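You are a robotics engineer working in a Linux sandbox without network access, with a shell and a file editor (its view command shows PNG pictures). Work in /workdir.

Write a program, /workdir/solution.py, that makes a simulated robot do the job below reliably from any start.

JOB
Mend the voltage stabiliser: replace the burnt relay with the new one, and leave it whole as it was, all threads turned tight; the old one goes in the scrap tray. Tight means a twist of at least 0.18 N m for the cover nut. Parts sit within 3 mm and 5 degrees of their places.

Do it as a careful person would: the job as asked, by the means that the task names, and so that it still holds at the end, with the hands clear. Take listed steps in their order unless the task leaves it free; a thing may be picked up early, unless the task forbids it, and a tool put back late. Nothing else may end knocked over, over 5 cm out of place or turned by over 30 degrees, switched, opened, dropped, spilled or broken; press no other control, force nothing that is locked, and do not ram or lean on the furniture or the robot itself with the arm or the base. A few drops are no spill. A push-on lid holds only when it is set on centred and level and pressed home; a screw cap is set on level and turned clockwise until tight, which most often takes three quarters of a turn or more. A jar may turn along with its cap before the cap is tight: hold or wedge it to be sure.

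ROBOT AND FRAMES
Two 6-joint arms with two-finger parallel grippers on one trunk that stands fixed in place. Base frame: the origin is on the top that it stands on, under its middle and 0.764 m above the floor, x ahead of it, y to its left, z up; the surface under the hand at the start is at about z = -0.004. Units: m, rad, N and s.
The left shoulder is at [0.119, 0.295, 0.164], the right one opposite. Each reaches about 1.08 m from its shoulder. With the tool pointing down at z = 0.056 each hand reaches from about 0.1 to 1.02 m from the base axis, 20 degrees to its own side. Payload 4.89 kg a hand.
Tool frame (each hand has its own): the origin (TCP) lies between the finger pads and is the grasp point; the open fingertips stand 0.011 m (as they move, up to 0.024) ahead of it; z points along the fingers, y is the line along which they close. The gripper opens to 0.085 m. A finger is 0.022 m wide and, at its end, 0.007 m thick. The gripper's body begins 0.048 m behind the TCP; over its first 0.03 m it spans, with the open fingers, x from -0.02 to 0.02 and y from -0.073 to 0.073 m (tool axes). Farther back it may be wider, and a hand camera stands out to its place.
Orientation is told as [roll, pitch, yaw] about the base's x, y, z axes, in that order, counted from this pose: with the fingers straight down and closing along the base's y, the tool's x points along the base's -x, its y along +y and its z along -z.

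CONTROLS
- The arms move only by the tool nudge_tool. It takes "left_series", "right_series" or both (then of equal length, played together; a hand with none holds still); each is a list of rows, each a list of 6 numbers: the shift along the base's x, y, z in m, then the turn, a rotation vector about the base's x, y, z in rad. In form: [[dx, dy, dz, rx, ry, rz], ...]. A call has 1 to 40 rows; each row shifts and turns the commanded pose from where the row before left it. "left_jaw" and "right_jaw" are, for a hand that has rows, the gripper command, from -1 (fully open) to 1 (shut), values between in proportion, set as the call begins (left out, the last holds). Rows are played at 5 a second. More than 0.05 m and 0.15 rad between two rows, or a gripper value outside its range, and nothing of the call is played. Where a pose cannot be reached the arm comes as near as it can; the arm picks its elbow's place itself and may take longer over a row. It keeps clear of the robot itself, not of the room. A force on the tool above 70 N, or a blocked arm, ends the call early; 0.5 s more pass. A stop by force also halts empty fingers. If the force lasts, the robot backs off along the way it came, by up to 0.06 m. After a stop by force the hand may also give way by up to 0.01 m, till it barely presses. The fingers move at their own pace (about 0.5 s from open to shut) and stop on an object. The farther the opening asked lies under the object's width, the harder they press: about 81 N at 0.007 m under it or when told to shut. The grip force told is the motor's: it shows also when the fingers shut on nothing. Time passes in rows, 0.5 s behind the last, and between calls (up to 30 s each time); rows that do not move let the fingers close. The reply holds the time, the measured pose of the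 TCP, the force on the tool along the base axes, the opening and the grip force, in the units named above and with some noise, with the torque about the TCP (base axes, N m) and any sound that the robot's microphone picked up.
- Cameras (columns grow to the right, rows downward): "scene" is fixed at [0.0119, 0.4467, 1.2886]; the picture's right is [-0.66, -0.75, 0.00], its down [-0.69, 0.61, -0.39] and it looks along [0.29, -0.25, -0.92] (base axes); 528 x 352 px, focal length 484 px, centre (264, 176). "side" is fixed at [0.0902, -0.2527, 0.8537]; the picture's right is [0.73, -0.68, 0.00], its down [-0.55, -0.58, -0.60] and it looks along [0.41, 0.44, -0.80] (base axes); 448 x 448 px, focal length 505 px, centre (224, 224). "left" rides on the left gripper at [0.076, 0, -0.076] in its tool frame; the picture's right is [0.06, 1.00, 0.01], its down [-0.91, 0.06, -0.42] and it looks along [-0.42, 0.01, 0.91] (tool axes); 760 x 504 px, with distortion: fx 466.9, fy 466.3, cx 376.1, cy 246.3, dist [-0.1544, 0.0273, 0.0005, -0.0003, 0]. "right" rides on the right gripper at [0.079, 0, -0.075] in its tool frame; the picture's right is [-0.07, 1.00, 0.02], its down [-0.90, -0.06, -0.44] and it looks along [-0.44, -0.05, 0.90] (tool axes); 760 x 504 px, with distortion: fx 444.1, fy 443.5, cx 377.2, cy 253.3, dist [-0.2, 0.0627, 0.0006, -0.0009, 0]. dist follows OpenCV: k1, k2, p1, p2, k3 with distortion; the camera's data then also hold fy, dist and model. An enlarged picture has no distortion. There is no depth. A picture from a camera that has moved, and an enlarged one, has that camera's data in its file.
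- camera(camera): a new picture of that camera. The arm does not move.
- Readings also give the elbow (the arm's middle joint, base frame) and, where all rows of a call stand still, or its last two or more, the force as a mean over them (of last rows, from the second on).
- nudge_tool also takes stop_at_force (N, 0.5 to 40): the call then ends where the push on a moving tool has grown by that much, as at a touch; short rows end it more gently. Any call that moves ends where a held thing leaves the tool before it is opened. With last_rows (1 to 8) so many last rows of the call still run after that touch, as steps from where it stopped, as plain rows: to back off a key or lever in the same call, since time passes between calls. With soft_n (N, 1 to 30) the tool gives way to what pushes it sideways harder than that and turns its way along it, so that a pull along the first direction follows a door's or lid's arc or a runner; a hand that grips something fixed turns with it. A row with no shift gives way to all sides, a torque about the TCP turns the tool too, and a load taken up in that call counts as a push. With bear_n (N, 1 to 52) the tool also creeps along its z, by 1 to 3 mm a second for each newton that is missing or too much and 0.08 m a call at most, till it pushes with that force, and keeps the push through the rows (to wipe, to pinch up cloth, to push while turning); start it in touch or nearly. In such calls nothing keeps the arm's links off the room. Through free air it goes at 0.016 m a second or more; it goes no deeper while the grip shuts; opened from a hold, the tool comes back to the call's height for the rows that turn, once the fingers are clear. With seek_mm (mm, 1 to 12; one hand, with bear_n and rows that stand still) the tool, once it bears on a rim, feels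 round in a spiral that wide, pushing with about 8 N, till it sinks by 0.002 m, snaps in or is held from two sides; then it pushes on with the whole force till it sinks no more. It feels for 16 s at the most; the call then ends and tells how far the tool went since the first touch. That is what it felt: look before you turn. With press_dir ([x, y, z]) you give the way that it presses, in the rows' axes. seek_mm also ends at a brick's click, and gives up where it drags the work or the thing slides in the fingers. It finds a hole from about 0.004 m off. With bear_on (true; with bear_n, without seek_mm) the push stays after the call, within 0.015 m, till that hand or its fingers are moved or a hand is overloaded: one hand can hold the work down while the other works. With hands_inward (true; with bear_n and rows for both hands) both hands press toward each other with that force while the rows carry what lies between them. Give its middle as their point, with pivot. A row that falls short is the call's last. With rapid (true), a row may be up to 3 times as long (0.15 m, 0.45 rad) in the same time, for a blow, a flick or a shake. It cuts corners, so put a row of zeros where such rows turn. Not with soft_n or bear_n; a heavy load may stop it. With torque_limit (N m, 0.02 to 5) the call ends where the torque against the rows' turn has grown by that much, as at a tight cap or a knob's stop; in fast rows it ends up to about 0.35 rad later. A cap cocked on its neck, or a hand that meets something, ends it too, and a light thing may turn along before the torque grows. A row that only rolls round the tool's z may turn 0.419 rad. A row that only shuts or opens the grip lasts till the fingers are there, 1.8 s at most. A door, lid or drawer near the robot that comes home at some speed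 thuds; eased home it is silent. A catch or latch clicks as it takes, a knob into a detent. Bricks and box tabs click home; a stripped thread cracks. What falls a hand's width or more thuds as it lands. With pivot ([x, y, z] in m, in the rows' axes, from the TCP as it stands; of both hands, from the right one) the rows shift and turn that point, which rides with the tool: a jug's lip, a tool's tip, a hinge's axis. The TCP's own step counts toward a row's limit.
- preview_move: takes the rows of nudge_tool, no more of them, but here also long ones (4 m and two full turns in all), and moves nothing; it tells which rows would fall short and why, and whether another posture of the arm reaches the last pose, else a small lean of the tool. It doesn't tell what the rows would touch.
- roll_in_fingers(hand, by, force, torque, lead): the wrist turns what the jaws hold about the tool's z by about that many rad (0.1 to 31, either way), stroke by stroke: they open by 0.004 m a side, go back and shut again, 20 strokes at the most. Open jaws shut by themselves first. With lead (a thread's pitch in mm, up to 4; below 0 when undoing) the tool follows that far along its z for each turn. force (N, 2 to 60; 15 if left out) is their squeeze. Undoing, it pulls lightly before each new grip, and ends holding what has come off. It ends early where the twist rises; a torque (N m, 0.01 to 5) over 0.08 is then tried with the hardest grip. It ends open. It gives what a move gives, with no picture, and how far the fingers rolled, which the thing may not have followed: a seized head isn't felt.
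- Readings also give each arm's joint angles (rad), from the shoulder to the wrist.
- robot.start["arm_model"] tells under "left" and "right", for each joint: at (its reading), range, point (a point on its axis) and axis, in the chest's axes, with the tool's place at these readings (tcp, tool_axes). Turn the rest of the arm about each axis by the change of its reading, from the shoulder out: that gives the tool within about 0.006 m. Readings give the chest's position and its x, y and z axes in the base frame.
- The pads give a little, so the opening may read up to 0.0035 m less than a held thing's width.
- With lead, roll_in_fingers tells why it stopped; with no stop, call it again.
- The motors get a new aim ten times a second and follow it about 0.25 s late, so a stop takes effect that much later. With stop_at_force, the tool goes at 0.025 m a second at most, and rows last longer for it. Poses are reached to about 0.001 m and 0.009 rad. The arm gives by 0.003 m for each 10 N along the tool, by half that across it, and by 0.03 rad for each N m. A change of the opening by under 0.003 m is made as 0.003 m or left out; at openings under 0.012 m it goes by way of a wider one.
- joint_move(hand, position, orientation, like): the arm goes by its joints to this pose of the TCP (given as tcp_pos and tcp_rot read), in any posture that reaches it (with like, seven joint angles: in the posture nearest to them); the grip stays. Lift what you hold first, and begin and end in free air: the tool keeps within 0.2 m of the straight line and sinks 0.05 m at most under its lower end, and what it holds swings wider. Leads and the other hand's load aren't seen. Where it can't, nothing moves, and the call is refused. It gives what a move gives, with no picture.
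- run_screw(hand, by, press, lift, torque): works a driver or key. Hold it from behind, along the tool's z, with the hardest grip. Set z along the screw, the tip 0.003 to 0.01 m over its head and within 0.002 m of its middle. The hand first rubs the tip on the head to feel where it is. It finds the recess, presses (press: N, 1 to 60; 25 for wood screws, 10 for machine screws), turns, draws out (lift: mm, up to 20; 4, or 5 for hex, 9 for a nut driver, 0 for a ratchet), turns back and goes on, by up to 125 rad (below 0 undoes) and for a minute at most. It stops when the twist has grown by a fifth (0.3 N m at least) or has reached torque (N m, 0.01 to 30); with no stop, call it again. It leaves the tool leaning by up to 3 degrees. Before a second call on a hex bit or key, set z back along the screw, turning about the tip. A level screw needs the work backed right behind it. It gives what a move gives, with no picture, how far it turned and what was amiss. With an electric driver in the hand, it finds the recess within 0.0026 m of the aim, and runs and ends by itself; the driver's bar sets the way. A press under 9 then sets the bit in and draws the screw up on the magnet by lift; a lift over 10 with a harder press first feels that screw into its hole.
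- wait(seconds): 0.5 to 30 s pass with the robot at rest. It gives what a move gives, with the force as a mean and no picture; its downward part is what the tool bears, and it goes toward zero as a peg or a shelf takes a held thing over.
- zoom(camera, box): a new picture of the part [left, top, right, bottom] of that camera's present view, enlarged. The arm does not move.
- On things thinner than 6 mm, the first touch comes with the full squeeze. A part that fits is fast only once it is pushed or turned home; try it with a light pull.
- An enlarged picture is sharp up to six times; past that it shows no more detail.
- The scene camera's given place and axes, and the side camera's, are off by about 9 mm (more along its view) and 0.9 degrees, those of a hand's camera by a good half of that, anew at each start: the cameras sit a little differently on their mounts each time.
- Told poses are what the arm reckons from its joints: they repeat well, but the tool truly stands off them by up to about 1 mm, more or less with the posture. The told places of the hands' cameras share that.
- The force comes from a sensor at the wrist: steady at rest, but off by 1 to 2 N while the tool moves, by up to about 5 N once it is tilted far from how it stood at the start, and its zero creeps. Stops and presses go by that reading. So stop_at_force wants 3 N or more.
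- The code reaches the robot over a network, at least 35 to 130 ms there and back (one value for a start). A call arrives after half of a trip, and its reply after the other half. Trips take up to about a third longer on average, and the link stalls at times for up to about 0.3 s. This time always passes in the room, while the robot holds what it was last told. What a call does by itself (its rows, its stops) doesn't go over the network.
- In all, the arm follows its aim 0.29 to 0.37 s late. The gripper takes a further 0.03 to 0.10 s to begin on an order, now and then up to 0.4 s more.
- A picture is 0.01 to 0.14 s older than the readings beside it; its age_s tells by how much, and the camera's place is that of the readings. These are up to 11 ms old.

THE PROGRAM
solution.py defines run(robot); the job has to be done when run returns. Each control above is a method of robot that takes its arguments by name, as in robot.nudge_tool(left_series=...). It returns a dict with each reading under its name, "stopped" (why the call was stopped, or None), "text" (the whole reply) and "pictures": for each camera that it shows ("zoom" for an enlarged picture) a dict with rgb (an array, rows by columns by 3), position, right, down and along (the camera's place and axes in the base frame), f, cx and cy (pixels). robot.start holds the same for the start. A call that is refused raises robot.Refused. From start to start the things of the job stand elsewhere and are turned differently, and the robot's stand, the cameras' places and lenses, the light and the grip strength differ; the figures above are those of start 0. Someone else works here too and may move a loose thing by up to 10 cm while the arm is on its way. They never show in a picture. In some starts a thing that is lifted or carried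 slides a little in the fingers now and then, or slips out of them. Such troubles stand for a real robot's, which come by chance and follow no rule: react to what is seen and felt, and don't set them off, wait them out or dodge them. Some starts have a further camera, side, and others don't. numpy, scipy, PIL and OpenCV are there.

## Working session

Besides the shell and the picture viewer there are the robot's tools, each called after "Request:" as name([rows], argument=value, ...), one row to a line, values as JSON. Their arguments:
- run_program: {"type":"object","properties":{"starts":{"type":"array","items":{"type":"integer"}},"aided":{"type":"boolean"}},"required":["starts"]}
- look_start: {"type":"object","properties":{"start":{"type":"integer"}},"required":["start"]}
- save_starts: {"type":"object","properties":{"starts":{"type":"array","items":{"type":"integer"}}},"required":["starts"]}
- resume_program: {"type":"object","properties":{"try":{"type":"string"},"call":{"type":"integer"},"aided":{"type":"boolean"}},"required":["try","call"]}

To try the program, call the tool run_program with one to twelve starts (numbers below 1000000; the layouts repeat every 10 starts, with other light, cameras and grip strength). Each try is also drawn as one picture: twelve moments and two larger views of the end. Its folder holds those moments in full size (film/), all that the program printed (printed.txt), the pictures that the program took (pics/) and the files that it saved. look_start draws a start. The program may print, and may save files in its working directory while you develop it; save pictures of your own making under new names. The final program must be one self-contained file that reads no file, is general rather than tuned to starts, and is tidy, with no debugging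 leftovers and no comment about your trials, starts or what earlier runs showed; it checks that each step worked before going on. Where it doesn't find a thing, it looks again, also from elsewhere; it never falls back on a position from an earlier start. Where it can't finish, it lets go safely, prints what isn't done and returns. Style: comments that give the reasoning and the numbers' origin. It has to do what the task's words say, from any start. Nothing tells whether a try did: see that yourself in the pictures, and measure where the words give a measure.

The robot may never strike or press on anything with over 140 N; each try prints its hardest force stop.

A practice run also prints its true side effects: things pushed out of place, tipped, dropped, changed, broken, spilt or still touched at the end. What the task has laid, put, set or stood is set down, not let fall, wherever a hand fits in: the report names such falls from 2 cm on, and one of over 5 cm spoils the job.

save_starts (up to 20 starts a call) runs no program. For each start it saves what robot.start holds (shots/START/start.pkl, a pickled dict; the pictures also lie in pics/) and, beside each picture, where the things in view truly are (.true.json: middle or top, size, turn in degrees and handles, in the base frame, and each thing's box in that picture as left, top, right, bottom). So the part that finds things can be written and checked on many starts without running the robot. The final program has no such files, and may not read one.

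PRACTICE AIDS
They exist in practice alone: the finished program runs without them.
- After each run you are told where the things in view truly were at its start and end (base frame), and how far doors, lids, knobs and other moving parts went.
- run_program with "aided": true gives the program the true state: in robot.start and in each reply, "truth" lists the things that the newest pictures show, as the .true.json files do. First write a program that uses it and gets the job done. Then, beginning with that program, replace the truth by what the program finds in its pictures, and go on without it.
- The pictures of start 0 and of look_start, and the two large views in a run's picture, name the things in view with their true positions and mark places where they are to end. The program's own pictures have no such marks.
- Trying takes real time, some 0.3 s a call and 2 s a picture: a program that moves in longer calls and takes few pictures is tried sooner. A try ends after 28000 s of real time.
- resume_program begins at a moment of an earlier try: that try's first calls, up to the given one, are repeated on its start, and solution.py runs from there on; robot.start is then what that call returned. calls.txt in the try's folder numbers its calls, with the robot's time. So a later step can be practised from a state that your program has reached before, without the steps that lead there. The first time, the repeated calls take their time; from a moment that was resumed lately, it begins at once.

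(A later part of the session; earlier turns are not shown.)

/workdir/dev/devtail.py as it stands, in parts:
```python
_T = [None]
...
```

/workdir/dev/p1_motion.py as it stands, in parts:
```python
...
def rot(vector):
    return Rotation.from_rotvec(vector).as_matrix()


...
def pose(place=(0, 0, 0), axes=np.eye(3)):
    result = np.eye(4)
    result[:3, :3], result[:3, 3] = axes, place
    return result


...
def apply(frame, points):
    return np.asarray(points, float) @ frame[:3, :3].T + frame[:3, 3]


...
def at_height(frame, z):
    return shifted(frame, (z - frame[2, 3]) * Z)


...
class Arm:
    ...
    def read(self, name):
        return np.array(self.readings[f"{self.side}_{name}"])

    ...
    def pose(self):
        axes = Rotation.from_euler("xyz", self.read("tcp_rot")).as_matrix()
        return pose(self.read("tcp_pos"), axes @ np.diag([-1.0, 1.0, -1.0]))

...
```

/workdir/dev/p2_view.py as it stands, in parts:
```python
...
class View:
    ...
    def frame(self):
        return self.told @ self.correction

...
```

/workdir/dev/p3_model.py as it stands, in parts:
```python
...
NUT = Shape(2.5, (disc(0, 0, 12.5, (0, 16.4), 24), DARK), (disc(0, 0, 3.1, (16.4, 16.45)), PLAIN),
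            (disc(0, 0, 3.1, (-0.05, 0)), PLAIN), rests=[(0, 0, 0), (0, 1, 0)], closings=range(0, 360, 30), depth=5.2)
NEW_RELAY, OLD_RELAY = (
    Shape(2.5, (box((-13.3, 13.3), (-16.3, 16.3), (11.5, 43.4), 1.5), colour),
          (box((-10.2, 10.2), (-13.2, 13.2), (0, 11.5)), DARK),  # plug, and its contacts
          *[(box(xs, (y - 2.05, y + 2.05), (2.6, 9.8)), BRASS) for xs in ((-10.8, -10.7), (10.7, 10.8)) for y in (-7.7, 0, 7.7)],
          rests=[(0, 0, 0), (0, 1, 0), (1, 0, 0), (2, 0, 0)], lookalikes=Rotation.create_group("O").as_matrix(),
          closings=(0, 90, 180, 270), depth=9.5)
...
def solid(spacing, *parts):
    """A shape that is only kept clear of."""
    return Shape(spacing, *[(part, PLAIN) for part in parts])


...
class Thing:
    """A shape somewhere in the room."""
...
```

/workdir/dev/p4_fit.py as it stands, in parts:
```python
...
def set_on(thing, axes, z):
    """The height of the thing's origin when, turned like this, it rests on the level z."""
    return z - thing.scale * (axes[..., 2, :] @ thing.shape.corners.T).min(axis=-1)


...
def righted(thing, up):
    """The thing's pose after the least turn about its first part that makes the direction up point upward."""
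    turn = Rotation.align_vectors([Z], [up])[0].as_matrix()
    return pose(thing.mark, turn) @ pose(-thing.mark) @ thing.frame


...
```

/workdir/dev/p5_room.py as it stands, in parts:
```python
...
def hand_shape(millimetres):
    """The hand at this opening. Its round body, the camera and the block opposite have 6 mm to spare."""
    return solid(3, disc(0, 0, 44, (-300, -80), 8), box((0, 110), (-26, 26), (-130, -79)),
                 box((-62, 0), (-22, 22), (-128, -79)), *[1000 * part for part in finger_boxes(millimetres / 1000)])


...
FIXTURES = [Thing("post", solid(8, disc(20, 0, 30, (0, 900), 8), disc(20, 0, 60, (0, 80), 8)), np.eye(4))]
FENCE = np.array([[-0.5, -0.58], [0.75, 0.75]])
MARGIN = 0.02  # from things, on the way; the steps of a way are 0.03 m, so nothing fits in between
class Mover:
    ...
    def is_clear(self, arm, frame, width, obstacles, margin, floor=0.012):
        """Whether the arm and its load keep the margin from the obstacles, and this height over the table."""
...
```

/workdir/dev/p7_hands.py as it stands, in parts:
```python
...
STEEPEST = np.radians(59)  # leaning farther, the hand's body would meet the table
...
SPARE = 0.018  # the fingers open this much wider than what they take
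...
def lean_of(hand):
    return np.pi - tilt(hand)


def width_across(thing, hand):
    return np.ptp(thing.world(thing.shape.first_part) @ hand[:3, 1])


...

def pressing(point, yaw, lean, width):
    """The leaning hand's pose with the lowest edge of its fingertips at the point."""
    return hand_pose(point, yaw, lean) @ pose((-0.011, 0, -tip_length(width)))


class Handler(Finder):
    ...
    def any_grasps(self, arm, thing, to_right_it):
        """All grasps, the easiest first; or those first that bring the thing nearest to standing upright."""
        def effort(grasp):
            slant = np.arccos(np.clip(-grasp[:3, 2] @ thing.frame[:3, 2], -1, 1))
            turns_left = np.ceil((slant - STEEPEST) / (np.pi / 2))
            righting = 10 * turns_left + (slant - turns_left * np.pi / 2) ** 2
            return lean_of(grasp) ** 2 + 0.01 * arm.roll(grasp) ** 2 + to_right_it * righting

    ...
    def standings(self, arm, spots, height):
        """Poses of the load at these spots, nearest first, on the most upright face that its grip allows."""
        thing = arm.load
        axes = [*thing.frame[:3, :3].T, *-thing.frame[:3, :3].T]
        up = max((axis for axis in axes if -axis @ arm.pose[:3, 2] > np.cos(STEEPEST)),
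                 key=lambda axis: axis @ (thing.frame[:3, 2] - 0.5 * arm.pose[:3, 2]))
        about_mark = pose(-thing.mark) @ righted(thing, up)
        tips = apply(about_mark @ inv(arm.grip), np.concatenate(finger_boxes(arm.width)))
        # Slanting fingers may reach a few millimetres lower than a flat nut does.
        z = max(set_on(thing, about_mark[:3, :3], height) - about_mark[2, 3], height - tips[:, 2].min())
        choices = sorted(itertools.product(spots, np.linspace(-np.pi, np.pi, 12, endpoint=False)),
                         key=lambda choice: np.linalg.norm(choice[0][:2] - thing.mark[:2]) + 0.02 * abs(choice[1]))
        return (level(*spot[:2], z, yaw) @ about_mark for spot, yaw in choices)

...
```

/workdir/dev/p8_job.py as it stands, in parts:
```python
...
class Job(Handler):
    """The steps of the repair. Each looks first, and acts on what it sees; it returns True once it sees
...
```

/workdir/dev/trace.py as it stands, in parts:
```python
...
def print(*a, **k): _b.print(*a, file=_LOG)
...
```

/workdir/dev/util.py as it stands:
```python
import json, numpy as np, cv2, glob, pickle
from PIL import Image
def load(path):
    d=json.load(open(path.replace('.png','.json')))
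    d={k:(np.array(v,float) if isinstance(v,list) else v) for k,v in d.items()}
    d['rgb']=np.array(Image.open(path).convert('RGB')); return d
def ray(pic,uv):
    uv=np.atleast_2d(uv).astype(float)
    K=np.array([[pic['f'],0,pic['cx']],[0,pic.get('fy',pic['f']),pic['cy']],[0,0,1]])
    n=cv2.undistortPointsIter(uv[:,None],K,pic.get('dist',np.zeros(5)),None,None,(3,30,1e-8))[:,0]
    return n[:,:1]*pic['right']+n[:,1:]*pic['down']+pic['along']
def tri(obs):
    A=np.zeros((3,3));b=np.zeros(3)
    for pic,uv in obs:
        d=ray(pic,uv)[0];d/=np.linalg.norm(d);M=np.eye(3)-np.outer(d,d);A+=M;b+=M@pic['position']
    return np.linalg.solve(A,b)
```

```bash
cd /workdir && cat dev/p8_job.py; cat dev/devtail.py dev/trace.py dev/build.py
```

```text
# ------------------------------------------------------------------ the job

PITCH = 0.00097  # of the stud's thread, as the nut rises on it
LEAD_IN = 0.0054  # the nut sinks this far over the stud's tip before the thread takes
TIGHT = 0.3  # N m; the job asks for 0.18, and the wrist's reading scatters by 0.08
NUT_OPENING = 0.038
# Beside the relay's end of the box, the right hand needs this room to hold the chassis down.
ELBOW_ROOM = solid(8, box((88, 230), (-55, 25), (0, 100)))


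class Job(Handler):
    """The steps of the repair. Each looks first, and acts on what it sees; it returns True once it sees
    that its part is done. So a step is simply begun afresh after a slip or a miss."""

    def __init__(self, robot):
        super().__init__(robot)
        self.chassis, self.cover, self.nut = Thing("chassis", CHASSIS), Thing("cover", COVER), Thing("nut", NUT)
        self.old, self.new = Thing("burnt relay", OLD_RELAY), Thing("new relay", NEW_RELAY)
        self.tray = Thing("scrap tray", TRAY)
        self.snapped = self.tight = False

    # What is where

    def on_chassis(self, point):
        return pose(self.chassis.world(point), self.chassis.frame[:3, :3])

    def is_closed(self):
        return np.abs(self.cover.corners[:, 2] - self.table - self.cover.scale * (COVER.corners + COVER_SEAT)[:, 2]).max() < 0.0025

    def in_socket(self, relay):
        x, y, z = self.chassis.local(relay.frame[:3, 3]) - SEAT
        return np.hypot(x, y) < 0.004 and z < 0.009 and tilt(relay.frame) < 0.15  # on the rim it stands 11 mm high

    def on_stud(self):
        x, y, z = self.chassis.local(self.nut.frame[:3, 3]) - STUD_TIP
        return np.hypot(x, y) < 0.004 and z < -0.003 and tilt(self.nut.frame) < 0.2

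    def nut_gap(self):
        return self.nut.frame[2, 3] - self.cover.world(NUT_SEAT)[2]

    def work_area(self):
        return [self.chassis, Thing("room to work", ELBOW_ROOM, self.chassis.frame)]

    def is_aside(self, thing):
        return (tilt(thing.frame) < 0.1 and thing.frame[2, 3] < self.table + 0.005
                and all(thing.gap(other) > 0.012 for other in self.work_area()))

    def look_over(self, *things):
        """Brings these things' poses up to date; neighbours share their pictures."""
        views, looked_at = [], None
        for thing in things:
            riders = [(relay, inv(self.chassis.frame) @ relay.frame)
                      for relay in (self.old, self.new) if relay is not thing and self.in_socket(relay)]
            if not (views and np.linalg.norm(thing.mark - looked_at) < 0.1 and self.refit(thing, views)):
                views, looked_at = self.locate(thing), thing.mark
            if thing is self.cover and self.is_closed():
                self.chassis.frame = at_height(thing.frame, self.table)
            if thing is self.nut and tilt(thing.frame) > np.pi / 2:  # its two faces are alike
                thing.frame = thing.frame @ pose(2 * NUT.mark * thing.scale, rot(np.pi * X))
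            for relay, seat in riders:
                relay.frame = self.chassis.frame @ seat

    # Common moves

    def free_hands(self):
        """Lets go of whatever is gripped or held down, and sets down whatever is carried."""
        for arm in (self.left, self.right):
            if not arm.holding:
                arm.load = None
            elif not arm.load:
                arm.set_width(arm.width + 0.012)
        for arm in (self.left, self.right):
            if not self.is_clear(arm, arm.aim, arm.width, self.obstacles(arm), MARGIN / 2):
                self.withdraw(arm)
        if self.left.load:
            self.park(self.right)
            self.put_aside(self.left)
        self.park(self.left)
        if self.right.load:
            self.put_aside(self.right)

    def put_aside(self, arm):
        self.put_on_table(arm, self.besides(arm.load, self.chassis) + self.work_area() + FIXTURES)

    def stand_aside(self, thing):
        """True if the thing stands upright on the table and out of the way; otherwise moves it toward that."""
        if self.is_aside(thing):
            return True
        self.take(self.right, thing, self.any_grasps(self.right, thing, to_right_it=True))
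        self.put_aside(self.right)
        return False

    def fetch(self, thing, targets, spared):
        """Takes a standing thing from above to just over one of its targets; returns the hand's goal."""
        arm = self.right

        def rolling(grasp):
            at_target = min(abs(arm.roll(target @ inv(thing.frame) @ grasp)) for target in targets)
            return max(abs(arm.roll(grasp)), at_target)

        # Across its width, the relay shows the camera its contacts; that makes a slide plain to see.
        closings = thing.shape.closings if thing is self.nut else (0, np.pi)
        self.take(arm, thing, sorted((grasp_of(thing, closing, 0) for closing in closings), key=rolling))
        goals = sorted((target @ inv(arm.grip) for target in targets), key=lambda goal: abs(arm.roll(goal)))
        return self.carry_to(arm, goals, spared)

    # Getting one's bearings

    def take_stock(self, views):
        leaflet = find_leaflet(views, self.table)
        lid = search(Thing("box", COVER_WITH_NUT), views, TABLE_AREA, self.table + COVER_SEAT[2], GROWING, [leaflet])
        print("   box %.2f" % lid.share, lid.scale, check(lid))  # DEV
        if lid.share < SURE:
            raise Trouble("the stabiliser wasn't found")
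        for thing in (self.chassis, self.cover, self.nut, self.old, self.new):
            thing.scale = lid.scale
        self.cover.frame, self.chassis.frame = lid.frame, at_height(lid.frame, self.table)
        self.nut.frame, self.old.frame = self.on_chassis(COVER_SEAT + NUT_SEAT), self.on_chassis(SEAT)
        self.tray.frame = self.find_tray(views, TABLE_AREA, [leaflet, lid])
        self.new.frame = search(self.new, views, TABLE_AREA, self.table, SLIDING, [leaflet, lid, self.tray]).frame
        self.things = [leaflet, self.chassis, self.cover, self.nut, self.old, self.new, self.tray]
        self.clutter = find_clutter(views, TABLE_AREA, self.table, self.things)

    def get_bearings(self):
        self.things, self.surveys = [], getattr(self, "surveys", 0) + 1
        views = self.survey(backward=self.surveys % 2 == 0)
        # The survey only tells the camera's turn. That is enough to find a bare spot to finish the calibration on.
        self.table = calibrate(views, self.table, shift_too=False)
        self.take_stock(views)
        spots = self.bare_spots(self.things + FIXTURES, 0.05)
        room = np.min([thing.distance(spots) for thing in self.besides(self.new)], axis=0)
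        merit = np.minimum(room, 0.15) - 0.5 * np.linalg.norm(spots[:, :2] - HOME["right"][:2, 3], axis=1)
        self.calibrate_at(spots[np.argmax(merit)])
        self.take_stock(views)
        return True

    def stand_new_relay_up(self):
        self.look_over(self.new)
        return self.stand_aside(self.new)

    # The nut

    def hold_cover(self):
        """The light box would turn with the nut, so the left hand leans on the cover's far end."""
        yaw = heading(self.cover.frame[:, 0])
        goals = [pressing(self.cover.world((-0.068, y, NUT_SEAT[2])), yaw + turn, lean, 0)
                 for lean in (0.56, 0.45, 0.7) for turn in (0, -0.4, 0.4, -0.8) for y in (-0.025, 0)]
        self.left.press(self.approach(self.left, goals, 0, [self.cover, self.chassis], margins=[MARGIN]), 20)

    def at_nut(self, roll):
        return self.right.rolled(self.nut.mark + (tip_length(0.025) - NUT.depth) * Z, -Z, roll)

    def reach_for_nut(self):
        goals = [self.at_nut(roll) for roll in (0, 0.7, -0.7)]
        goal = self.approach(self.right, goals, NUT_OPENING, [self.nut, self.cover, self.chassis])
        self.hold_cover()
        self.glance(self.nut)
        if self.right.feel(goal, force=6, step=0.005):
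            raise Trouble("the fingers met something on the way to the nut")

    def free_rolls(self):
        """The ends of the roll about the nut within which the camera stays clear of the other hand."""
        arm, obstacles = self.right, self.obstacles(self.right, self.nut, self.cover, self.chassis)
        ends = []
        for limit in (-2.85, 2.85):
            rolls = np.linspace(arm.roll(arm.aim), limit, 20)
            clear = itertools.takewhile(lambda roll: self.is_clear(arm, self.at_nut(roll), NUT_OPENING, obstacles, 0.012), rolls)
            ends.append([rolls[0], *clear][-1])
        if ends[1] - ends[0] < 1.5:
            raise Trouble("there is no room to turn the nut")
        return ends

    def spin(self, roll, width, **options):
        """Sets the fingers, then rolls about the nut. Rows that only roll may turn 0.419 rad."""
        arm = self.right
        now = arm.roll(arm.aim)
        rolls = np.linspace(now, roll, 2 + int(abs(roll - now) / 0.4))
        return arm.play([arm.aim] * 3 + [self.at_nut(roll) for roll in rolls], width, **options)

    def stroke(self, start, end, width, **options):
        """Turns the nut by one stroke of the wrist, following it along its thread. Rising rolls screw it on."""
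        self.spin(start, NUT_OPENING)
        height = self.nut.frame[2, 3] + PITCH * (start - end) / (2 * np.pi)
        self.nut.frame = at_height(self.nut.frame, np.clip(height, self.cover.world(NUT_SEAT)[2], self.thread_top() + 0.001))
        return self.spin(end, width, **options)

    def thread_top(self):
        return self.chassis.world(STUD_TIP)[2] - LEAD_IN

    def unscrew_nut(self):
        arm, (low, high) = self.right, self.free_rolls()
        for _ in range(int(60 / (high - low))):  # the whole thread takes 41 rad
            self.stroke(high, low, 0)
            if not arm.holding:
                raise Trouble("the fingers lost the nut")
            if self.nut.frame[2, 3] > self.thread_top() - 0.0015:
                grip = inv(self.at_nut(low)) @ self.nut.frame
                if not arm.feel(shifted(arm.aim, 0.008 * Z)):  # a light pull tells whether it has come off
                    arm.grip, arm.load = grip, self.nut
                    return
        raise Trouble("the nut didn't come off")

    def twist(self):
        """The torque against screwing on; a single reading is too noisy."""
        readings = []
        for _ in range(8):
            self.right.play([self.right.aim])
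            readings.append(self.right.read("wrist_torque")[2])
        return np.mean(readings)

    def screw_nut_down(self):
        arm, (low, high) = self.right, self.free_rolls()
        # In these fast strokes the stop comes late, so the grip is light enough to slip before the thread suffers.
        for _ in range(int(2 * np.pi * (self.nut_gap() + 0.003) / PITCH / (high - low))):
            if self.stroke(low, high, 0.025 * self.nut.scale - 0.002, torque_limit=0.2) and self.nut_gap() < 0.002:
                break
        roll = max(low, -2.0)
        self.spin(roll, NUT_OPENING)
        idle, twists = self.twist(), [0.0]
        while twists[-1] < TIGHT and roll + 0.3 < high:
            roll += 0.3  # once the nut is seated, that adds about 0.09 N m
            self.spin(roll, 0)
            twists.append(self.twist() - idle)
        print("   twists", idle, np.round(twists, 2))  # DEV
        # Weak pads may slip short of TIGHT; three means together are sure enough with less to spare.
        self.tight = twists[-1] >= TIGHT or np.mean(twists[-3:]) > 0.23

    def take_nut_off(self):
        self.look_over(*([self.cover] if self.on_stud() else []), self.nut)
        if not self.on_stud():
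            return self.stand_aside(self.nut)
        self.reach_for_nut()
        self.unscrew_nut()
        return False

    def put_nut_on(self):
        arm = self.right
        self.look_over(self.cover, self.nut)
        if self.on_stud():
            if self.tight and self.nut_gap() < 0.002:
                return True
            self.reach_for_nut()
        elif self.stand_aside(self.nut):
            targets = [level(*self.chassis.world(STUD_TIP), yaw) for yaw in np.linspace(0, 2 * np.pi, 12, endpoint=False)]
            goal = self.fetch(self.nut, targets, [self.cover, self.chassis])
            self.hold_cover()
            if arm.lower(goal, late=LEAD_IN + 0.006) > -0.004:
                arm.seek()
            if arm.pose[2, 3] - goal[2, 3] > -0.003:
                raise Trouble("the nut didn't find the stud")
            arm.load = None
        else:
            return False
        self.screw_nut_down()
        return False

    # The cover

    def take_cover_off(self):
        self.look_over(self.cover)
        return self.stand_aside(self.cover)

    def put_cover_on(self):
        arm = self.right
        self.look_over(*([self.chassis] if self.is_aside(self.cover) else []), self.cover)
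        if self.is_closed():
            return True
        if self.stand_aside(self.cover):
            goal = self.fetch(self.cover, [self.on_chassis(COVER_SEAT)], [self.chassis, self.new])
            if arm.lower(goal, early=0.02) > 0.003:  # off by 1 mm, it stops 14 mm high
                arm.seek()
            if arm.pose[2, 3] - goal[2, 3] > 0.005:
                raise Trouble("the cover didn't find its place")
            self.release(arm)
        return False

    # The relays

    def pull_old_relay(self):
        """The socket holds harder than the chassis weighs: the right hand holds it down, astride the relay."""
        left, right = self.left, self.right
        edge, yaw = self.chassis.world((0.079, SEAT[1], 0.0196)), heading(-self.chassis.frame[:, 0])
        goals = [pressing(edge, yaw, lean, 0.05) for lean in (0.52, 0.44, 0.6)]
        right.press(self.approach(right, goals, 0.05, [self.chassis, self.old]), 32)
        grip = self.grip(left, self.old, [grasp_of(self.old, 0, slant) for slant in (0.38, 0.5, 0.28)])
        start, idle = left.aim, left.read("force")
        left.go(shifted(start, 0.028 * Z), step=0.0012)  # the plug's 11 mm, and the arm's give at 50 N
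        if np.linalg.norm(left.read("force") - idle) > 4 or not left.holding:
            left.feel(start)
            raise Trouble("the burnt relay didn't come out")
        left.grip, left.load = grip, self.old
        self.withdraw(left)
        self.withdraw(right)

    def scrap_old_relay(self):
        left = self.left
        if not self.in_socket(self.old):
            self.look_over(self.old)
        views = self.look_round(self.tray, 0.33)
        self.tray.frame = self.find_tray(views, self.tray.mark[:2] + [[-0.13], [0.13]], self.besides(self.tray, self.old))
        x, y, z = self.tray.local(self.old.mark)
        if max(abs(x), abs(y)) < 0.045 and z < 0.036:
            return True
        self.look_over(self.chassis)
        if self.in_socket(self.old):
            self.pull_old_relay()
        else:
            self.park(self.right)
            self.take(left, self.old, self.any_grasps(left, self.old, to_right_it=False))
        frames = self.standings(left, [self.tray.mark], self.table + TRAY_FLOOR)
        self.set_down(left, [frame @ inv(left.grip) for frame in frames], [0.002])
        return False

    def plug_new_relay_in(self):
        arm = self.right
        self.look_over(self.chassis, self.new)
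        if self.in_socket(self.new):
            if self.snapped and self.new.frame[2, 3] - self.chassis.world(SEAT)[2] < 0.002:
                return True
            # Pads may slide before the plug is home; shut fingertips on its top can't.
            top = self.new.world((0, 0, 0.0434)) + tip_length(0) * Z
            goal = self.approach(arm, [arm.rolled(top, -Z, roll) for roll in (0, 1, -1)], 0, [self.new])
            arm.lower(goal)
            self.snapped = arm.feel(shifted(goal, -0.03 * Z), force=40, step=0.003)
        elif self.stand_aside(self.new):
            seat = self.on_chassis(SEAT)
            goal = self.fetch(self.new, [seat, seat @ level(0, 0, 0, np.pi)], [self.chassis])  # it fits either way round
            if arm.lower(goal, early=0.016) > 0.008:
                arm.seek()
            arm.feel(shifted(arm.aim, -0.03 * Z), force=40)
            self.snapped = "snap" in self.readings["text"]
            if arm.pose[2, 3] - goal[2, 3] > 0.008:
                raise Trouble("the new relay didn't find the socket")
            self.release(arm)
        return False

    # The whole

    def achieve(self, step):
        """A step takes two rounds, or three for a thing that lies upside down; the rest are for troubles."""
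        for _ in range(9):
            try:
                self.free_hands()
                if step():
                    return True
            except Trouble as trouble:
                print(f"Beginning afresh: {trouble}.")
        return False

    def finish(self):
        """Leaves with empty hands, even where no tidy way is left."""
        try:
            self.free_hands()
            self.park(self.right)
        except Trouble:
            for arm in (self.left, self.right):
                with contextlib.suppress(Trouble):
                    if arm.load:
                        arm.feel(at_height(arm.aim, self.table), step=0.005)
                    arm.load = None
                    arm.set_width(arm.width + SPARE)
                    arm.feel(shifted(arm.aim, 0.1 * Z), force=15, step=0.005)


def run(robot):
    job = Job(robot)
    steps = [("find the things", job.get_bearings),
             ("stand the new relay up", job.stand_new_relay_up),
             ("take the nut off", job.take_nut_off),
             ("take the cover off", job.take_cover_off),
             ("put the burnt relay in the scrap tray", job.scrap_old_relay),
             ("plug the new relay in", job.plug_new_relay_in),
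             ("put the cover on", job.put_cover_on),
             ("screw the nut tight", job.put_nut_on)]
    for arm in (job.right, job.left):
        arm.go(at_height(arm.aim, 0.38))
    while steps and job.achieve(steps[0][1]):
        print("== done:", steps[0][0], job.readings["clock"])  # DEV
        steps.pop(0)
    job.finish()
    print("Not done: " + "; ".join(name for name, _ in steps) + "." if steps else "The stabiliser is mended.")

_T = [None]
def check(t):
    """error against the truth, in mm and degrees"""
    r = _T[0]
    names = {'box':'stabiliser cover','cover':'stabiliser cover','chassis':'stabiliser chassis','nut':'cover nut','tray':'scrap tray'}
    tr = r.truth.get(names.get(t.name, t.name))
    lo, hi = t.shape.corners.min(0), t.shape.corners.max(0)
    if t.shape is CHASSIS: lo[2] = 0
    c = t.world((lo+hi)/2); me = '@%s tilt %.0f' % ((c*1000).round().astype(int), np.degrees(tilt(t.frame)))
    if not tr: return me
    yaw = heading(t.frame[:,0]) if tilt(t.frame) < 1 else heading(-t.frame[:,2])
    return me + ' ERR %s yaw %.1f truetilt %s' % (((c-tr['centre'])*1000).round(1), (np.degrees(yaw)-tr['yaw']+90) % 180-90, tr['tilt'])
_run = run
def run(robot):
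    import pickle, traceback, time
    np.set_printoptions(suppress=True, linewidth=200)
    _T[0] = robot = _Trace(robot)
    try: _run(robot)
    except Exception: print(traceback.format_exc()); raise
    finally:
        pickle.dump(robot.log, open('log.pkl','wb')); print('cpu', time.process_time())
        L = [l.strip()[:110] for l in open('trace.txt') if l.startswith(('Beginning','Not done','The stab','FORCED'))]; _b.print(' | '.join(L[:4]+L[4:][-2:]))

# ---- development tracing
import builtins as _b
_LOG = open('trace.txt', 'w', buffering=1)
def print(*a, **k): _b.print(*a, file=_LOG)
class _Trace:
    def __init__(s, robot):
        s._r = robot; s.start = dict(robot.start); s.Refused = robot.Refused; s.n = 0; s.truth = {}; s.log=[]
        if 'arm_model' not in s.start: s.start['arm_model'] = _ARM_MODEL
        s._take(robot.start)
    def _take(s, rep):
        for x in rep.get('truth') or []: s.truth[x['name']] = x
    def __getattr__(s, name):
        f = getattr(s._r, name)
        def call(**kw):
            try: rep = f(**kw)
            except s.Refused as e:
                print('REFUSED', name, e); raise
            s.n += 1; s._take(rep)
            if name in ('camera','zoom'):
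                s.log.append({'n':s.n,'name':name,'kw':kw,**{k:v for k,v in rep.items() if k not in('pictures','text')}})
                return rep
            if name == 'preview_move':
                print('#%d preview'%s.n, rep['text'][:110]); return rep
            h = 'left' if 'left_series' in kw or kw.get('hand')=='left' else 'right'
            o = {k:(round(v,3) if isinstance(v,float) else v) for k,v in kw.items() if 'series' not in k and k!='hand'}
            ex = [l for l in rep['text'].split('\n') if not l.startswith(('left_','right_','chest','clock','right joints','left joints'))]
            ex = ' | '.join(ex).replace('the force on the tool changed by as much as was asked; the commanded pose now lies on the row\'s line, as far along as the tool got','TOUCH')
            print('#%d t%.0f %s %s'%(s.n,rep['clock'],name[:5],h[0]), rep[h+'_tcp_pos'], rep[h+'_tcp_rot'], 'F', rep[h+'_force'], 'T', rep[h+'_wrist_torque'], 'w', rep[h+'_gripper_width'], rep[h+'_finger_force'], o or '', ex)
            return rep
        return call
_ARM_MODEL = {'left': {'at': [-0.44, -0.15586, 0.00017, 1.78826, 1.63171, 1.57149, -0.43947], 'range': [[-2.96706, 2.96706], [-1.65806, 1.95477], [0.0, 0.0], [0.03491, 2.86234], [-1.15192, 4.76475], [-2.96706, 2.96706], [-3.05433, 3.05433]], 'point': [[0.06, 0.42, 0.0], [0.1188, 0.2951, 0.0], [0.1188, 0.2951, 0.0], [0.0033, 0.3856, 0.4199], [0.3572, 0.5522, 0.3958], [0.4114, 0.4373, 0.3958], [0.5017, 0.48, 0.2957]], 'axis': [[0.0, 0.0, -1.0], [-0.426, 0.9047, 0.0], [0.0, 0.0, 0.0], [-0.426, 0.9047, 0.0], [0.426, -0.9047, 0.0], [0.9047, 0.426, -0.0006], [0.0008, -0.0004, 1.0]], 'slides': [False, False, False, False, False, False, False], 'tcp': [0.5016, 0.48, 0.1537], 'tool_axes': [[-1.0, -0.0005, 0.0008], [-0.0005, 1.0, 0.0004], [-0.0008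, 0.0004, -1.0]]}, 'right': {'at': [0.54, 0.17942, 0.0, 1.54985, 1.72857, 1.57097, 0.53931], 'range': [[-2.96706, 2.96706], [-1.65806, 1.95477], [0.0, 0.0], [0.03491, 2.86234], [-1.15192, 4.76475], [-2.96706, 2.96706], [-3.05433, 3.05433]], 'point': [[0.06, -0.42, 0.0], [-0.0109, -0.3016, 0.0], [-0.0109, -0.3016, 0.0], [0.1215, -0.375, 0.4182], [0.4535, -0.176, 0.3563], [0.3882, -0.0671, 0.3563], [0.4739, -0.0157, 0.2563]], 'axis': [[0.0, 0.0, 1.0], [-0.5141, 0.8577, 0.0], [0.0, 0.0, 0.0], [-0.5141, 0.8577, 0.0], [0.5141, -0.8577, 0.0], [-0.8577, -0.5141, 0.0007], [-0.0005, -0.0005, -1.0]], 'slides': [False, False, False, False, False, False, False], 'tcp': [0.4738, -0.0158, 0.1142], 'tool_axes': [[-1.0, -0.0007, 0.0005], [-0.0007, 1.0, -0.0005], [-0.0005, -0.0005, -1.0]]}}
import sys,glob,re
mode=sys.argv[1] if len(sys.argv)>1 else 'dev'
s=''.join(open(f).read() for f in sorted(glob.glob('/workdir/dev/p[0-9]_*.py')))
if mode=='final': s=''.join(l for l in s.splitlines(True) if not l.rstrip().endswith('# DEV'))
else:
    s+=open('/workdir/dev/trace.py').read()+'\n'
    for extra in sys.argv[2:]: s+=open(extra).read()+'\n'
    s+=open('/workdir/dev/devtail.py').read()
compile(s,'solution.py','exec'); open('/workdir/solution.py','w').write(s); print(len(s.splitlines()),'lines')
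```

```bash
cd /workdir && ls runs | tail -8; cut -c1-260 runs/017_start0/trace.txt | tail -40; cat tmp/t8.py; cat dev/lab.py
```

```text
015_start16
015_start17
015_start18
015_start19
016_start3
017_start0
017_start5
017_start6
#36 t48 nudge r [0.4022, -0.171, 0.0886] [-0.002, 0.352, 0.485] F [-0.8, -1.3, 0.2] T [0.17, -0.11, -0.06] w 0.0853 0.1  
#38 preview every row is in reach
#39 t52 nudge r [0.3573, -0.191, 0.1386] [0.002, -0.1, -0.415] F [0.8, 0.2, -0.1] T [0.0, 0.09, 0.0] w 0.0853 0.0  
#41 preview every row is in reach
#42 t55 nudge r [0.3701, -0.2264, 0.1082] [0.002, 0.098, -1.415] F [-0.6, -0.1, 0.2] T [0.01, -0.08, 0.03] w 0.0853 0.0  
   calibration [-2.7  7.2  3.8  6.4  7.5  5.3 -4.2] 0.93 [171, 216, 202, 104, 228, 236, 152, 55, 108, 266, 350, 332, 201, 307, 294]
   box 0.76 1.0048532114236772 @[413 146  52] tilt 0 ERR [ 0.5 -0.9 -0.5] yaw -0.3 truetilt 0
   tray 0.62 @[366 345  11] tilt 0 ERR [1.8 0.4 0.8] yaw 1.2 truetilt 0
== done: find the things 55.2
#44 preview every row is in reach
#45 t65 nudge r [0.328, -0.081, 0.0958] [-0.002, -0.098, -0.714] F [0.2, -0.7, 0.2] T [0.1, 0.02, 0.03] w 0.0853 0.1  
#47 preview every row is in reach
#48 t70 nudge r [0.3069, -0.065, 0.0947] [0.005, -0.103, 1.189] F [0.0, -0.2, 0.2] T [0.03, -0.02, 0.03] w 0.0853 0.0  
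#50 preview every row is in reach
#51 t75 nudge r [0.304, -0.0827, 0.0946] [-0.003, -0.103, 3.087] F [-0.2, -0.1, 0.5] T [0.02, 0.0, 0.02] w 0.0853 0.1  
   refit new relay 0.63 142 @[314 -81   9] tilt 90 ERR [0.4 0.2 0.2] yaw 0.6 truetilt 90
#53 preview every row is in reach
#54 t78 nudge r [0.304, -0.0827, 0.0946] [-0.003, -0.103, 3.086] F [-0.3, -0.1, 0.4] T [0.01, -0.02, 0.0] w 0.0853 0.0  
#55 t79 nudge r [0.304, -0.0827, 0.0946] [-0.003, -0.103, 3.086] F [-0.2, -0.1, 0.4] T [0.01, 0.0, 0.02] w 0.0511 0.0 {'right_jaw': -0.194} 
#56 t83 nudge r [0.3104, -0.0669, 0.0809] [-0.003, 0.611, 1.841] F [0.6, -0.8, 0.1] T [0.13, 0.06, -0.08] w 0.0511 0.1  
   glance new relay 0.81 59 @[315 -81   9] tilt 90 ERR [0.5 0.4 0.2] yaw 0.5 truetilt 90
#58 t87 nudge r [0.3104, -0.0668, 0.0212] [-0.002, 0.611, 1.841] F [0.5, -0.5, 0.3] T [0.11, 0.05, -0.07] w 0.0511 0.0 {'stop_at_force': 6} 
#59 t89 nudge r [0.3104, -0.0667, 0.0214] [-0.002, 0.611, 1.841] F [0.0, -0.1, 0.9] T [0.08, 0.06, -0.06] w 0.0328 81.2 {'right_jaw': 1.0} 
#60 t90 nudge r [0.3105, -0.0667, 0.0509] [-0.002, 0.611, 1.841] F [0.6, -0.5, -0.7] T [0.09, 0.05, -0.09] w 0.0328 80.8  
Beginning afresh: the right hand has no room to get there.
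Beginning afresh: the right hand has no room to get there.
Beginning afresh: the right hand has no room to get there.
Beginning afresh: the right hand has no room to get there.
Beginning afresh: the right hand has no room to get there.
Beginning afresh: the right hand has no room to get there.
Beginning afresh: the right hand has no room to get there.
Beginning afresh: the right hand has no room to get there.
Beginning afresh: the right hand has no room to get there.
#61 t113 nudge l [0.4498, 0.5796, 0.3601] [0.0, 0.002, 0.0] F [0.2, -0.1, 0.3] T [0.02, 0.01, 0.01] w 0.0853 0.1 {'left_jaw': -1.0} 
#62 t118 nudge l [0.4503, 0.5802, 0.4603] [0.0, 0.002, 0.0] F [-0.2, 0.1, -0.1] T [-0.01, -0.04, 0.01] w 0.0853 0.1 {'stop_at_force': 15} 
#63 t120 nudge r [0.3106, -0.0668, 0.0213] [-0.001, 0.613, 1.843] F [0.7, -0.6, 1.9] T [0.07, 0.07, -0.06] w 0.0328 80.6 {'stop_at_force': 4} stopped in row 9 (right hand): TOUCH
#64 t122 nudge r [0.3106, -0.0669, 0.0213] [-0.001, 0.613, 1.843] F [0.5, -0.6, 0.4] T [0.11, 0.05, -0.05] w 0.0511 0.1 {'right_jaw': -0.195} 
#65 t127 nudge r [0.3105, -0.0671, 0.1212] [-0.002, 0.611, 1.843] F [0.7, -0.6, -0.7] T [0.03, 0.04, -0.07] w 0.0511 0.1 {'stop_at_force': 15} 
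Not done: stand the new relay up; take the nut off; take the cover off; put the burnt relay in the scrap tray; plug the new relay in; put the cover on; screw the nut tight.
cpu 38.518766597
exec(open('/workdir/dev/lab.py').read())
class R:
    Refused=KeyError
for s in range(10,20):
    W,zt,T,sc=dataset(s); V=W[:7]; C0=V[0].correction.copy(); V[0].correction[:]=np.eye(4); r=R(); r.start=pickle.load(open(f'shots/{s}/start.pkl','rb')); j=Job(r); t0=time.time()
    j.table=calibrate(V,0,False)
    for k in range(2):
        j.take_stock(V); L=j.things[0]; q=apply(inv(truth_frame(T['stabiliser leaflet'])),L.corners)
        print(s,'%.4f %.4f sc %.3f'%(j.table,zt,sc),perr(j.cover,T['stabiliser cover']).round(),perr(j.new,T['new relay']).round(),perr(j.tray,T['scrap tray']).round(),(q.min(0)*1000).round(),(q.max(0)*1000).round(),len(j.clutter),'%.1fs'%(time.time()-t0))
        V[0].correction[:]=C0; j.table=zt
import sys,os,glob,json,pickle,time
sys.path.insert(0,'/workdir/dev')
from util import load
for _f in sorted(glob.glob('/workdir/dev/p[0-9]_*.py')): exec(compile(open(_f).read(),_f,'exec'))
np.set_printoptions(suppress=True,linewidth=200,precision=2)
def shots(run,cam='right',zoom=False):
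    """(picture, reply) of a run, in order"""
    log=pickle.load(open(run+'/log.pkl','rb'))
    files=[f for f in sorted(glob.glob(run+'/pics/*.png'))][-len(log):]
    out=[]
    for f,l in zip(files,log):
        kind=f.split('_')[-1][:-4]; assert kind==(l['kw']['camera'] if l['name']=='camera' else 'zoom'),(f,l['kw'])
        if l['kw']['camera']==cam and (zoom or kind!='zoom'):
            l['file']=f; l['T']={t['name']:t for t in l.get('truth') or []}; out.append((load(f),l))
    return out
def tool(l,side='right'):
    return pose(l[side+'_tcp_pos'],Rotation.from_euler('xyz',l[side+'_tcp_rot']).as_matrix()@np.diag([-1.,1,-1]))
def truth_frame(t):
    return level(*t['centre'][:2],t['foot_top_z'][0],np.radians(t['yaw']))
def overlay(view,things,k=1,crop=None,size=None,gain=1.0):
    im=cv2.resize(view.rgb,None,fx=k,fy=k,interpolation=cv2.INTER_CUBIC); im=np.clip(im*gain,0,255).astype(np.uint8)
    cs,_=cv2.findContours(cv2.resize(view.valid,None,fx=k,fy=k),cv2.RETR_LIST,cv2.CHAIN_APPROX_NONE); cv2.drawContours(im,cs,-1,(0,120,255),1)
    for t in things:
        px,o,c,sh=(a[0] for a in drawn_edges(view,t.shape.samples,t.frame[None],t.scale)); P=t.world(t.shape.samples[:,0])
        for u in things: sh&=~u.shape.hides(u.local(P),u.local(view.place))
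        for p in px[sh]: cv2.circle(im,tuple(int(round(x)) for x in (p+0.5)*k-0.5),1,(0,255,0),-1)
    if crop is not None:
        p=view.project(crop.corners)*k; c=(p.min(0)+p.max(0))/2; h=np.ptp(p,axis=0).max()*0.7
        im=cv2.warpAffine(im,np.array([[1,0,h-c[0]],[0,1,h-c[1]]])*size/2/h,(size,size),flags=cv2.INTER_AREA)
    return im
def grid(ims,cols,out='/workdir/tmp/m.png',scale=1):
    h=max(i.shape[0] for i in ims); w=max(i.shape[1] for i in ims); W=np.zeros((h*-(-len(ims)//cols),w*cols,3),np.uint8)
    for k,i in enumerate(ims): W[k//cols*h:k//cols*h+i.shape[0],k%cols*w:k%cols*w+i.shape[1]]=i
    cv2.imwrite(out,cv2.resize(W,None,fx=scale,fy=scale,interpolation=cv2.INTER_AREA)[...,::-1])
def measure(parts,frame,scale,views,spacing=1.5,reaches=(0.004,0.003,0.002,0.0015,0.001,0.0007),only=None):
    """fit each part's bounds"""
    parts=[(c.copy(),col) for c,col in parts]
    for reach in reaches:
        whole=Thing('w',Shape(50,*parts),frame,scale)
        for i,(c,col) in enumerate(parts):
            if only and i not in only: continue
            t=Thing('p',Shape(spacing,(c,col)),frame,scale)
            f=[e for v in views if (e:=edges_found(v,t,[whole],reach))]
            if not f: continue
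            P,N,m,w,ps=(np.concatenate(x) for x in zip(*f)); lo,hi=c.min(0),c.max(0); fr=(t.local(P)*1000-lo)/(hi-lo); n=N@frame[:3,:3]
            thin=hi[2]-lo[2]<0.2
            if thin: fr[:,2]=0.5
            J=np.c_[n*(1-fr),n*fr]; d=np.zeros(6)
            for wd in np.linspace(.6,.2,5)*reach:
                W=w**2/(1+((m+J@d)/wd)**2); d=-np.linalg.solve((J.T*W)@J+0.3*np.eye(6),(J.T*W)@m)
            d=d*1000/scale; parts[i]=(lo+d[:3]+(c-lo)/(hi-lo)*(hi+d[3:]-lo-d[:3]),col)
    return parts
def bounds(parts):
    for c,_ in parts: print('  ',np.c_[c.min(0),c.max(0)].round(1).ravel(),'mid',((c.min(0)+c.max(0))/2).round(2)[:2])
def perr(t,tr):
    c=t.corners; lo,hi=t.shape.corners.min(0),t.shape.corners.max(0)
    if t.shape is CHASSIS: lo[2]=0
    return (t.world((lo+hi)/2)-tr['centre'])*1000
def yawerr(a,b,per=360): return (np.degrees(a)-b+per/2)%per-per/2
def dataset(s):
    S=shots(f'/workdir/runs/015_start{s}'); d=np.load(f'/workdir/tmp/C{s}.npz'); C=d['C']; T={}
    for p,l in S: T.update(l['T'])
    M=mount_of(s)
    return [View(p,C,hand_parts(cam_pose(p)@inv(M),0.085)) for p,l in S],float(d['zt']),T,T['stabiliser chassis']['size'][0]/.1775
def cam_pose(p): return pose(p['position'],Rotation.from_matrix(np.column_stack([p['right'],p['down'],p['along']])).as_matrix())
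def mount_of(s,side='right'):
    st=pickle.load(open(f'/workdir/shots/{s}/start.pkl','rb')); return inv(tool(st,side))@cam_pose(st['pictures'][side])
def lying(T,sc):
    t=T['new relay']; R=rot(np.radians(t['yaw'])*Z)@rot(-np.pi/2*Y)
    return Thing('r',NEW_RELAY,pose(t['centre']-R@Z*0.0217*sc,R),sc)
def check(t): return ''
def hand_parts(t,w): return [apply(t,p) for p in finger_boxes(w)]
```

View /workdir/runs/017_start0/film.png

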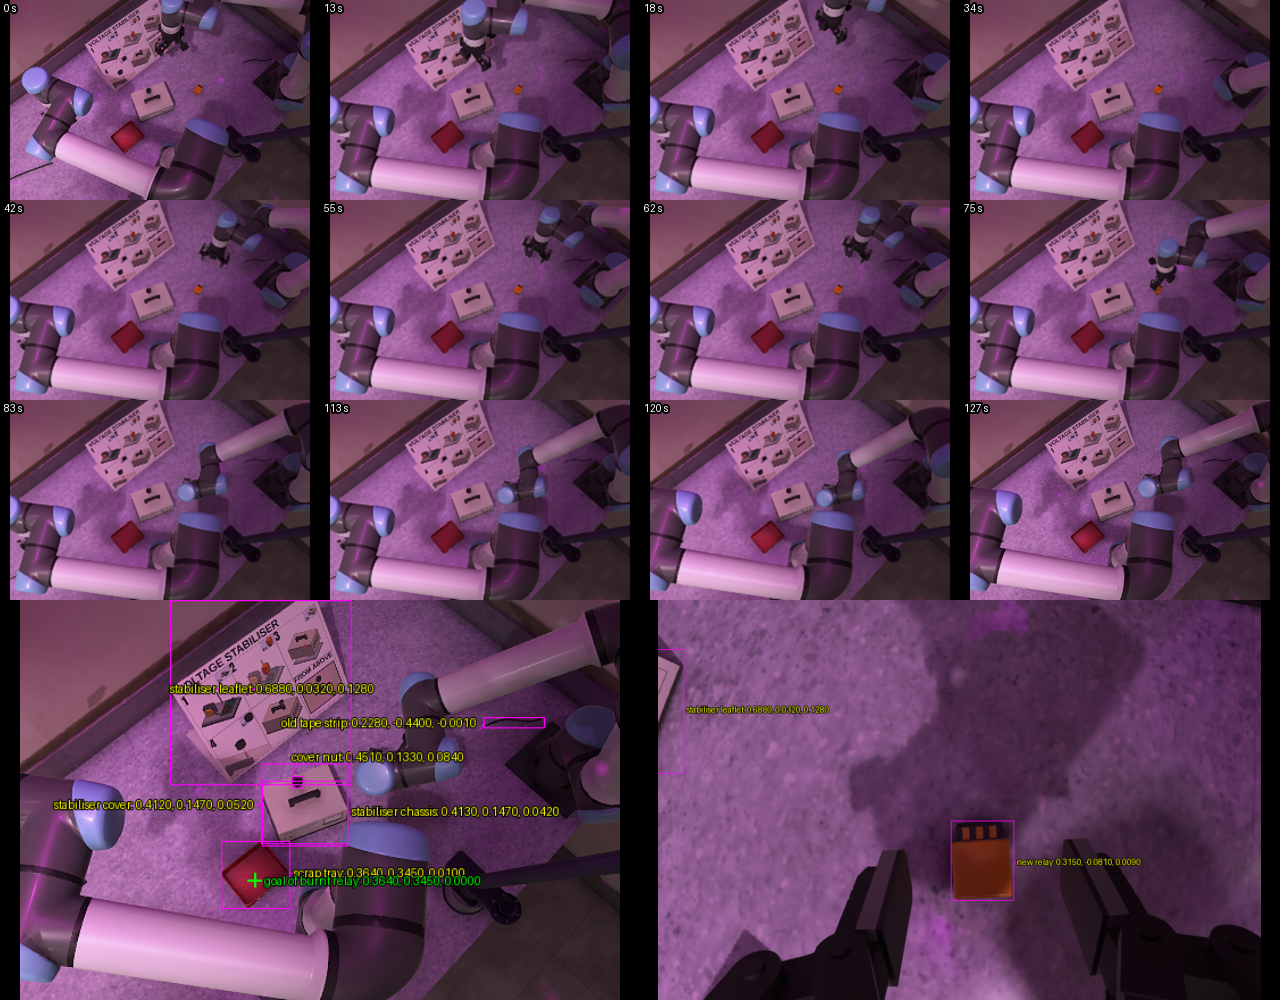

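```bash
cd /workdir && python - <<'E'
import re
p='dev/p7_hands.py'; s=open(p).read()
s=s.replace('''def pressing(point''','''def best_up(thing, hand):
    """The direction to point up when the thing is set down from this grasp: its own top, or else the
    most upright one that keeps the hand's body and camera off the table."""
    body = apply(hand, [corner for corner in hand_shape(0).corners if corner[2] < 0])
    axes = [*thing.frame[:3, :3].T, *-thing.frame[:3, :3].T]
    return max(axes, key=lambda up: (-up @ hand[:3, 2] > np.cos(STEEPEST) and min(body @ up) > min(thing.corners @ up),
                                     up @ (thing.frame[:3, 2] - 0.5 * hand[:3, 2])))


def pressing(point''')
s=s.replace('''            slant = np.arccos(np.clip(-grasp[:3, 2] @ thing.frame[:3, 2], -1, 1))
            turns_left = np.ceil((slant - STEEPEST) / (np.pi / 2))
            righting = 10 * turns_left + (slant - turns_left * np.pi / 2) ** 2
''','''            up = best_up(thing, grasp)
            righting = 2 * up @ grasp[:3, 2] - 10 * up @ thing.frame[:3, 2]
''')
s=s.replace('''        axes = [*thing.frame[:3, :3].T, *-thing.frame[:3, :3].T]
        up = max((axis for axis in axes if -axis @ arm.pose[:3, 2] > np.cos(STEEPEST)),
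                 key=lambda axis: axis @ (thing.frame[:3, 2] - 0.5 * arm.pose[:3, 2]))
        about_mark = pose(-thing.mark) @ righted(thing, up)
''','''        about_mark = pose(-thing.mark) @ righted(thing, best_up(thing, arm.pose))
''')
open(p,'w').write(s)
p='dev/p8_job.py'; s=open(p).read()
s=s.replace('''                print(f"Beginning afresh: {trouble}.")
''','''                print(f"Beginning afresh: {trouble}.")
                dump(self)  # DEV
''')
open(p,'w').write(s)
p='dev/p5_room.py'; s=open(p).read()
s=s.replace('[0.75, 0.75]])','[0.85, 0.85]])')
open(p,'w').write(s)
p='dev/devtail.py'; s=open(p).read()
s=s.replace('''_run = run''','''_D = []
def dump(j):
    import pickle, traceback, sys
    print('      at', ' > '.join('%s:%d' % (f.name, f.lineno) for f in traceback.extract_tb(sys.exc_info()[2])[1:]))
    _D.append({'n': _T[0].n, 'table': j.table, 'clutter': j.clutter, 'correction': j.correction.copy(), 'mount': j.mount, 'readings': {k: v for k, v in j.readings.items() if k != 'pictures'},
               'things': [(t.name, t.frame, t.scale, t.shape.corners if t.name == 'leaflet' else None) for t in j.things], 'truth': dict(_T[0].truth),
               'arms': [(a.aim, a.load and a.load.name, a.grip) for a in (j.left, j.right)]})
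    pickle.dump(_D, open('dump.pkl', 'wb'))
_run = run''')
open(p,'w').write(s)
open('dev/lab.py','a').write('''
def restore(run,k=0):
    d=pickle.load(open(run+'/dump.pkl','rb'))[k]
    class R: Refused=KeyError
    r=R(); r.start=d['readings']; j=Job(r); j.table,j.clutter,j.mount=d['table'],d['clutter'],d['mount']; j.correction[:]=d['correction']
    by={t.name:t for t in (j.chassis,j.cover,j.nut,j.old,j.new,j.tray)}
    for n,f,sc,c in d['things']:
        t=by.get(n) or Thing(n,solid(4,c*1000)); t.frame,t.scale=f,sc; j.things.append(t)
    for a,(aim,l,g) in zip((j.left,j.right),d['arms']): a.aim,a.load,a.grip=aim,by.get(l),g
    j.d=d; return j
''')
E
cat > tmp/t9.py <<'E'
exec(open('/workdir/dev/lab.py').read())
class R: Refused=KeyError
r=R(); r.start=pickle.load(open(f'shots/10/start.pkl','rb')); j=Job(r)
for sh in (NEW_RELAY,NUT):
  for rv in [(0,0,0),(0,1,0),(1,0,0),(2,0,0)]:
    t=Thing('t',sh,pose((0.3,-0.1,0),rot(np.array(rv)*np.pi/2))); t.frame=at_height(t.frame,set_on(t,t.frame[:3,:3],0))
    out=[]
    for g in j.any_grasps(j.right,t,True)[:6]:
        up=best_up(t,g); w=width_across(t,g)
        out.append('lean %.0f cam%+.0f up%.0f lean2 %.0f clear %d'%(np.degrees(lean_of(g)),np.sign(g[2,0]),up@t.frame[:3,2],np.degrees(np.arccos(min(1,-up@g[:3,2]))),j.is_clear(j.right,g,w+SPARE,[],0.002,0.001)))
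    print(rv,'; '.join(out))
E
python tmp/t9.py
```

```text
(0, 0, 0) lean 0 cam+0 up1 lean2 0 clear 1; lean 0 cam+0 up1 lean2 0 clear 1; lean 0 cam+0 up1 lean2 0 clear 1; lean 0 cam+0 up1 lean2 0 clear 1; lean 20 cam+1 up1 lean2 20 clear 1; lean 20 cam-1 up1 lean2 20 clear 1
(0, 1, 0) lean 45 cam+1 up1 lean2 45 clear 0; lean 55 cam+1 up1 lean2 35 clear 0; lean 45 cam-1 up1 lean2 45 clear 0; lean 35 cam-1 up1 lean2 55 clear 1; lean 55 cam-1 up1 lean2 35 clear 0; lean 0 cam+0 up0 lean2 0 clear 1
(1, 0, 0) lean 45 cam+1 up1 lean2 45 clear 0; lean 45 cam-1 up1 lean2 45 clear 0; lean 35 cam-1 up1 lean2 55 clear 1; lean 55 cam+1 up1 lean2 35 clear 0; lean 55 cam-1 up1 lean2 35 clear 0; lean 0 cam+1 up0 lean2 0 clear 1
(2, 0, 0) lean 45 cam+1 up0 lean2 45 clear 1; lean 45 cam+1 up0 lean2 45 clear 1; lean 45 cam-1 up0 lean2 45 clear 1; lean 45 cam-1 up0 lean2 45 clear 0; lean 45 cam+1 up0 lean2 45 clear 0; lean 35 cam-1 up0 lean2 55 clear 1
(0, 0, 0) lean 0 cam+0 up1 lean2 0 clear 1; lean 0 cam+0 up1 lean2 0 clear 1; lean 0 cam+0 up1 lean2 0 clear 1; lean 0 cam+0 up1 lean2 0 clear 1; lean 0 cam+0 up1 lean2 0 clear 1; lean 0 cam+0 up1 lean2 0 clear 1
(0, 1, 0) lean 55 cam+1 up1 lean2 35 clear 1; lean 45 cam-1 up1 lean2 45 clear 1; lean 35 cam-1 up1 lean2 55 clear 1; lean 55 cam-1 up1 lean2 35 clear 0; lean 52 cam-1 up1 lean2 45 clear 0; lean 52 cam-1 up1 lean2 45 clear 0
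(1, 0, 0) lean 45 cam-1 up1 lean2 45 clear 0; lean 35 cam-1 up1 lean2 55 clear 1; lean 55 cam+1 up1 lean2 35 clear 0; lean 55 cam-1 up1 lean2 35 clear 0; lean 52 cam-1 up1 lean2 45 clear 0; lean 52 cam-1 up1 lean2 45 clear 0
(2, 0, 0) lean 45 cam+1 up0 lean2 45 clear 0; lean 45 cam+1 up0 lean2 45 clear 0; lean 45 cam-1 up0 lean2 45 clear 0; lean 45 cam-1 up0 lean2 45 clear 0; lean 45 cam+1 up0 lean2 45 clear 0; lean 35 cam-1 up0 lean2 55 clear 0
```

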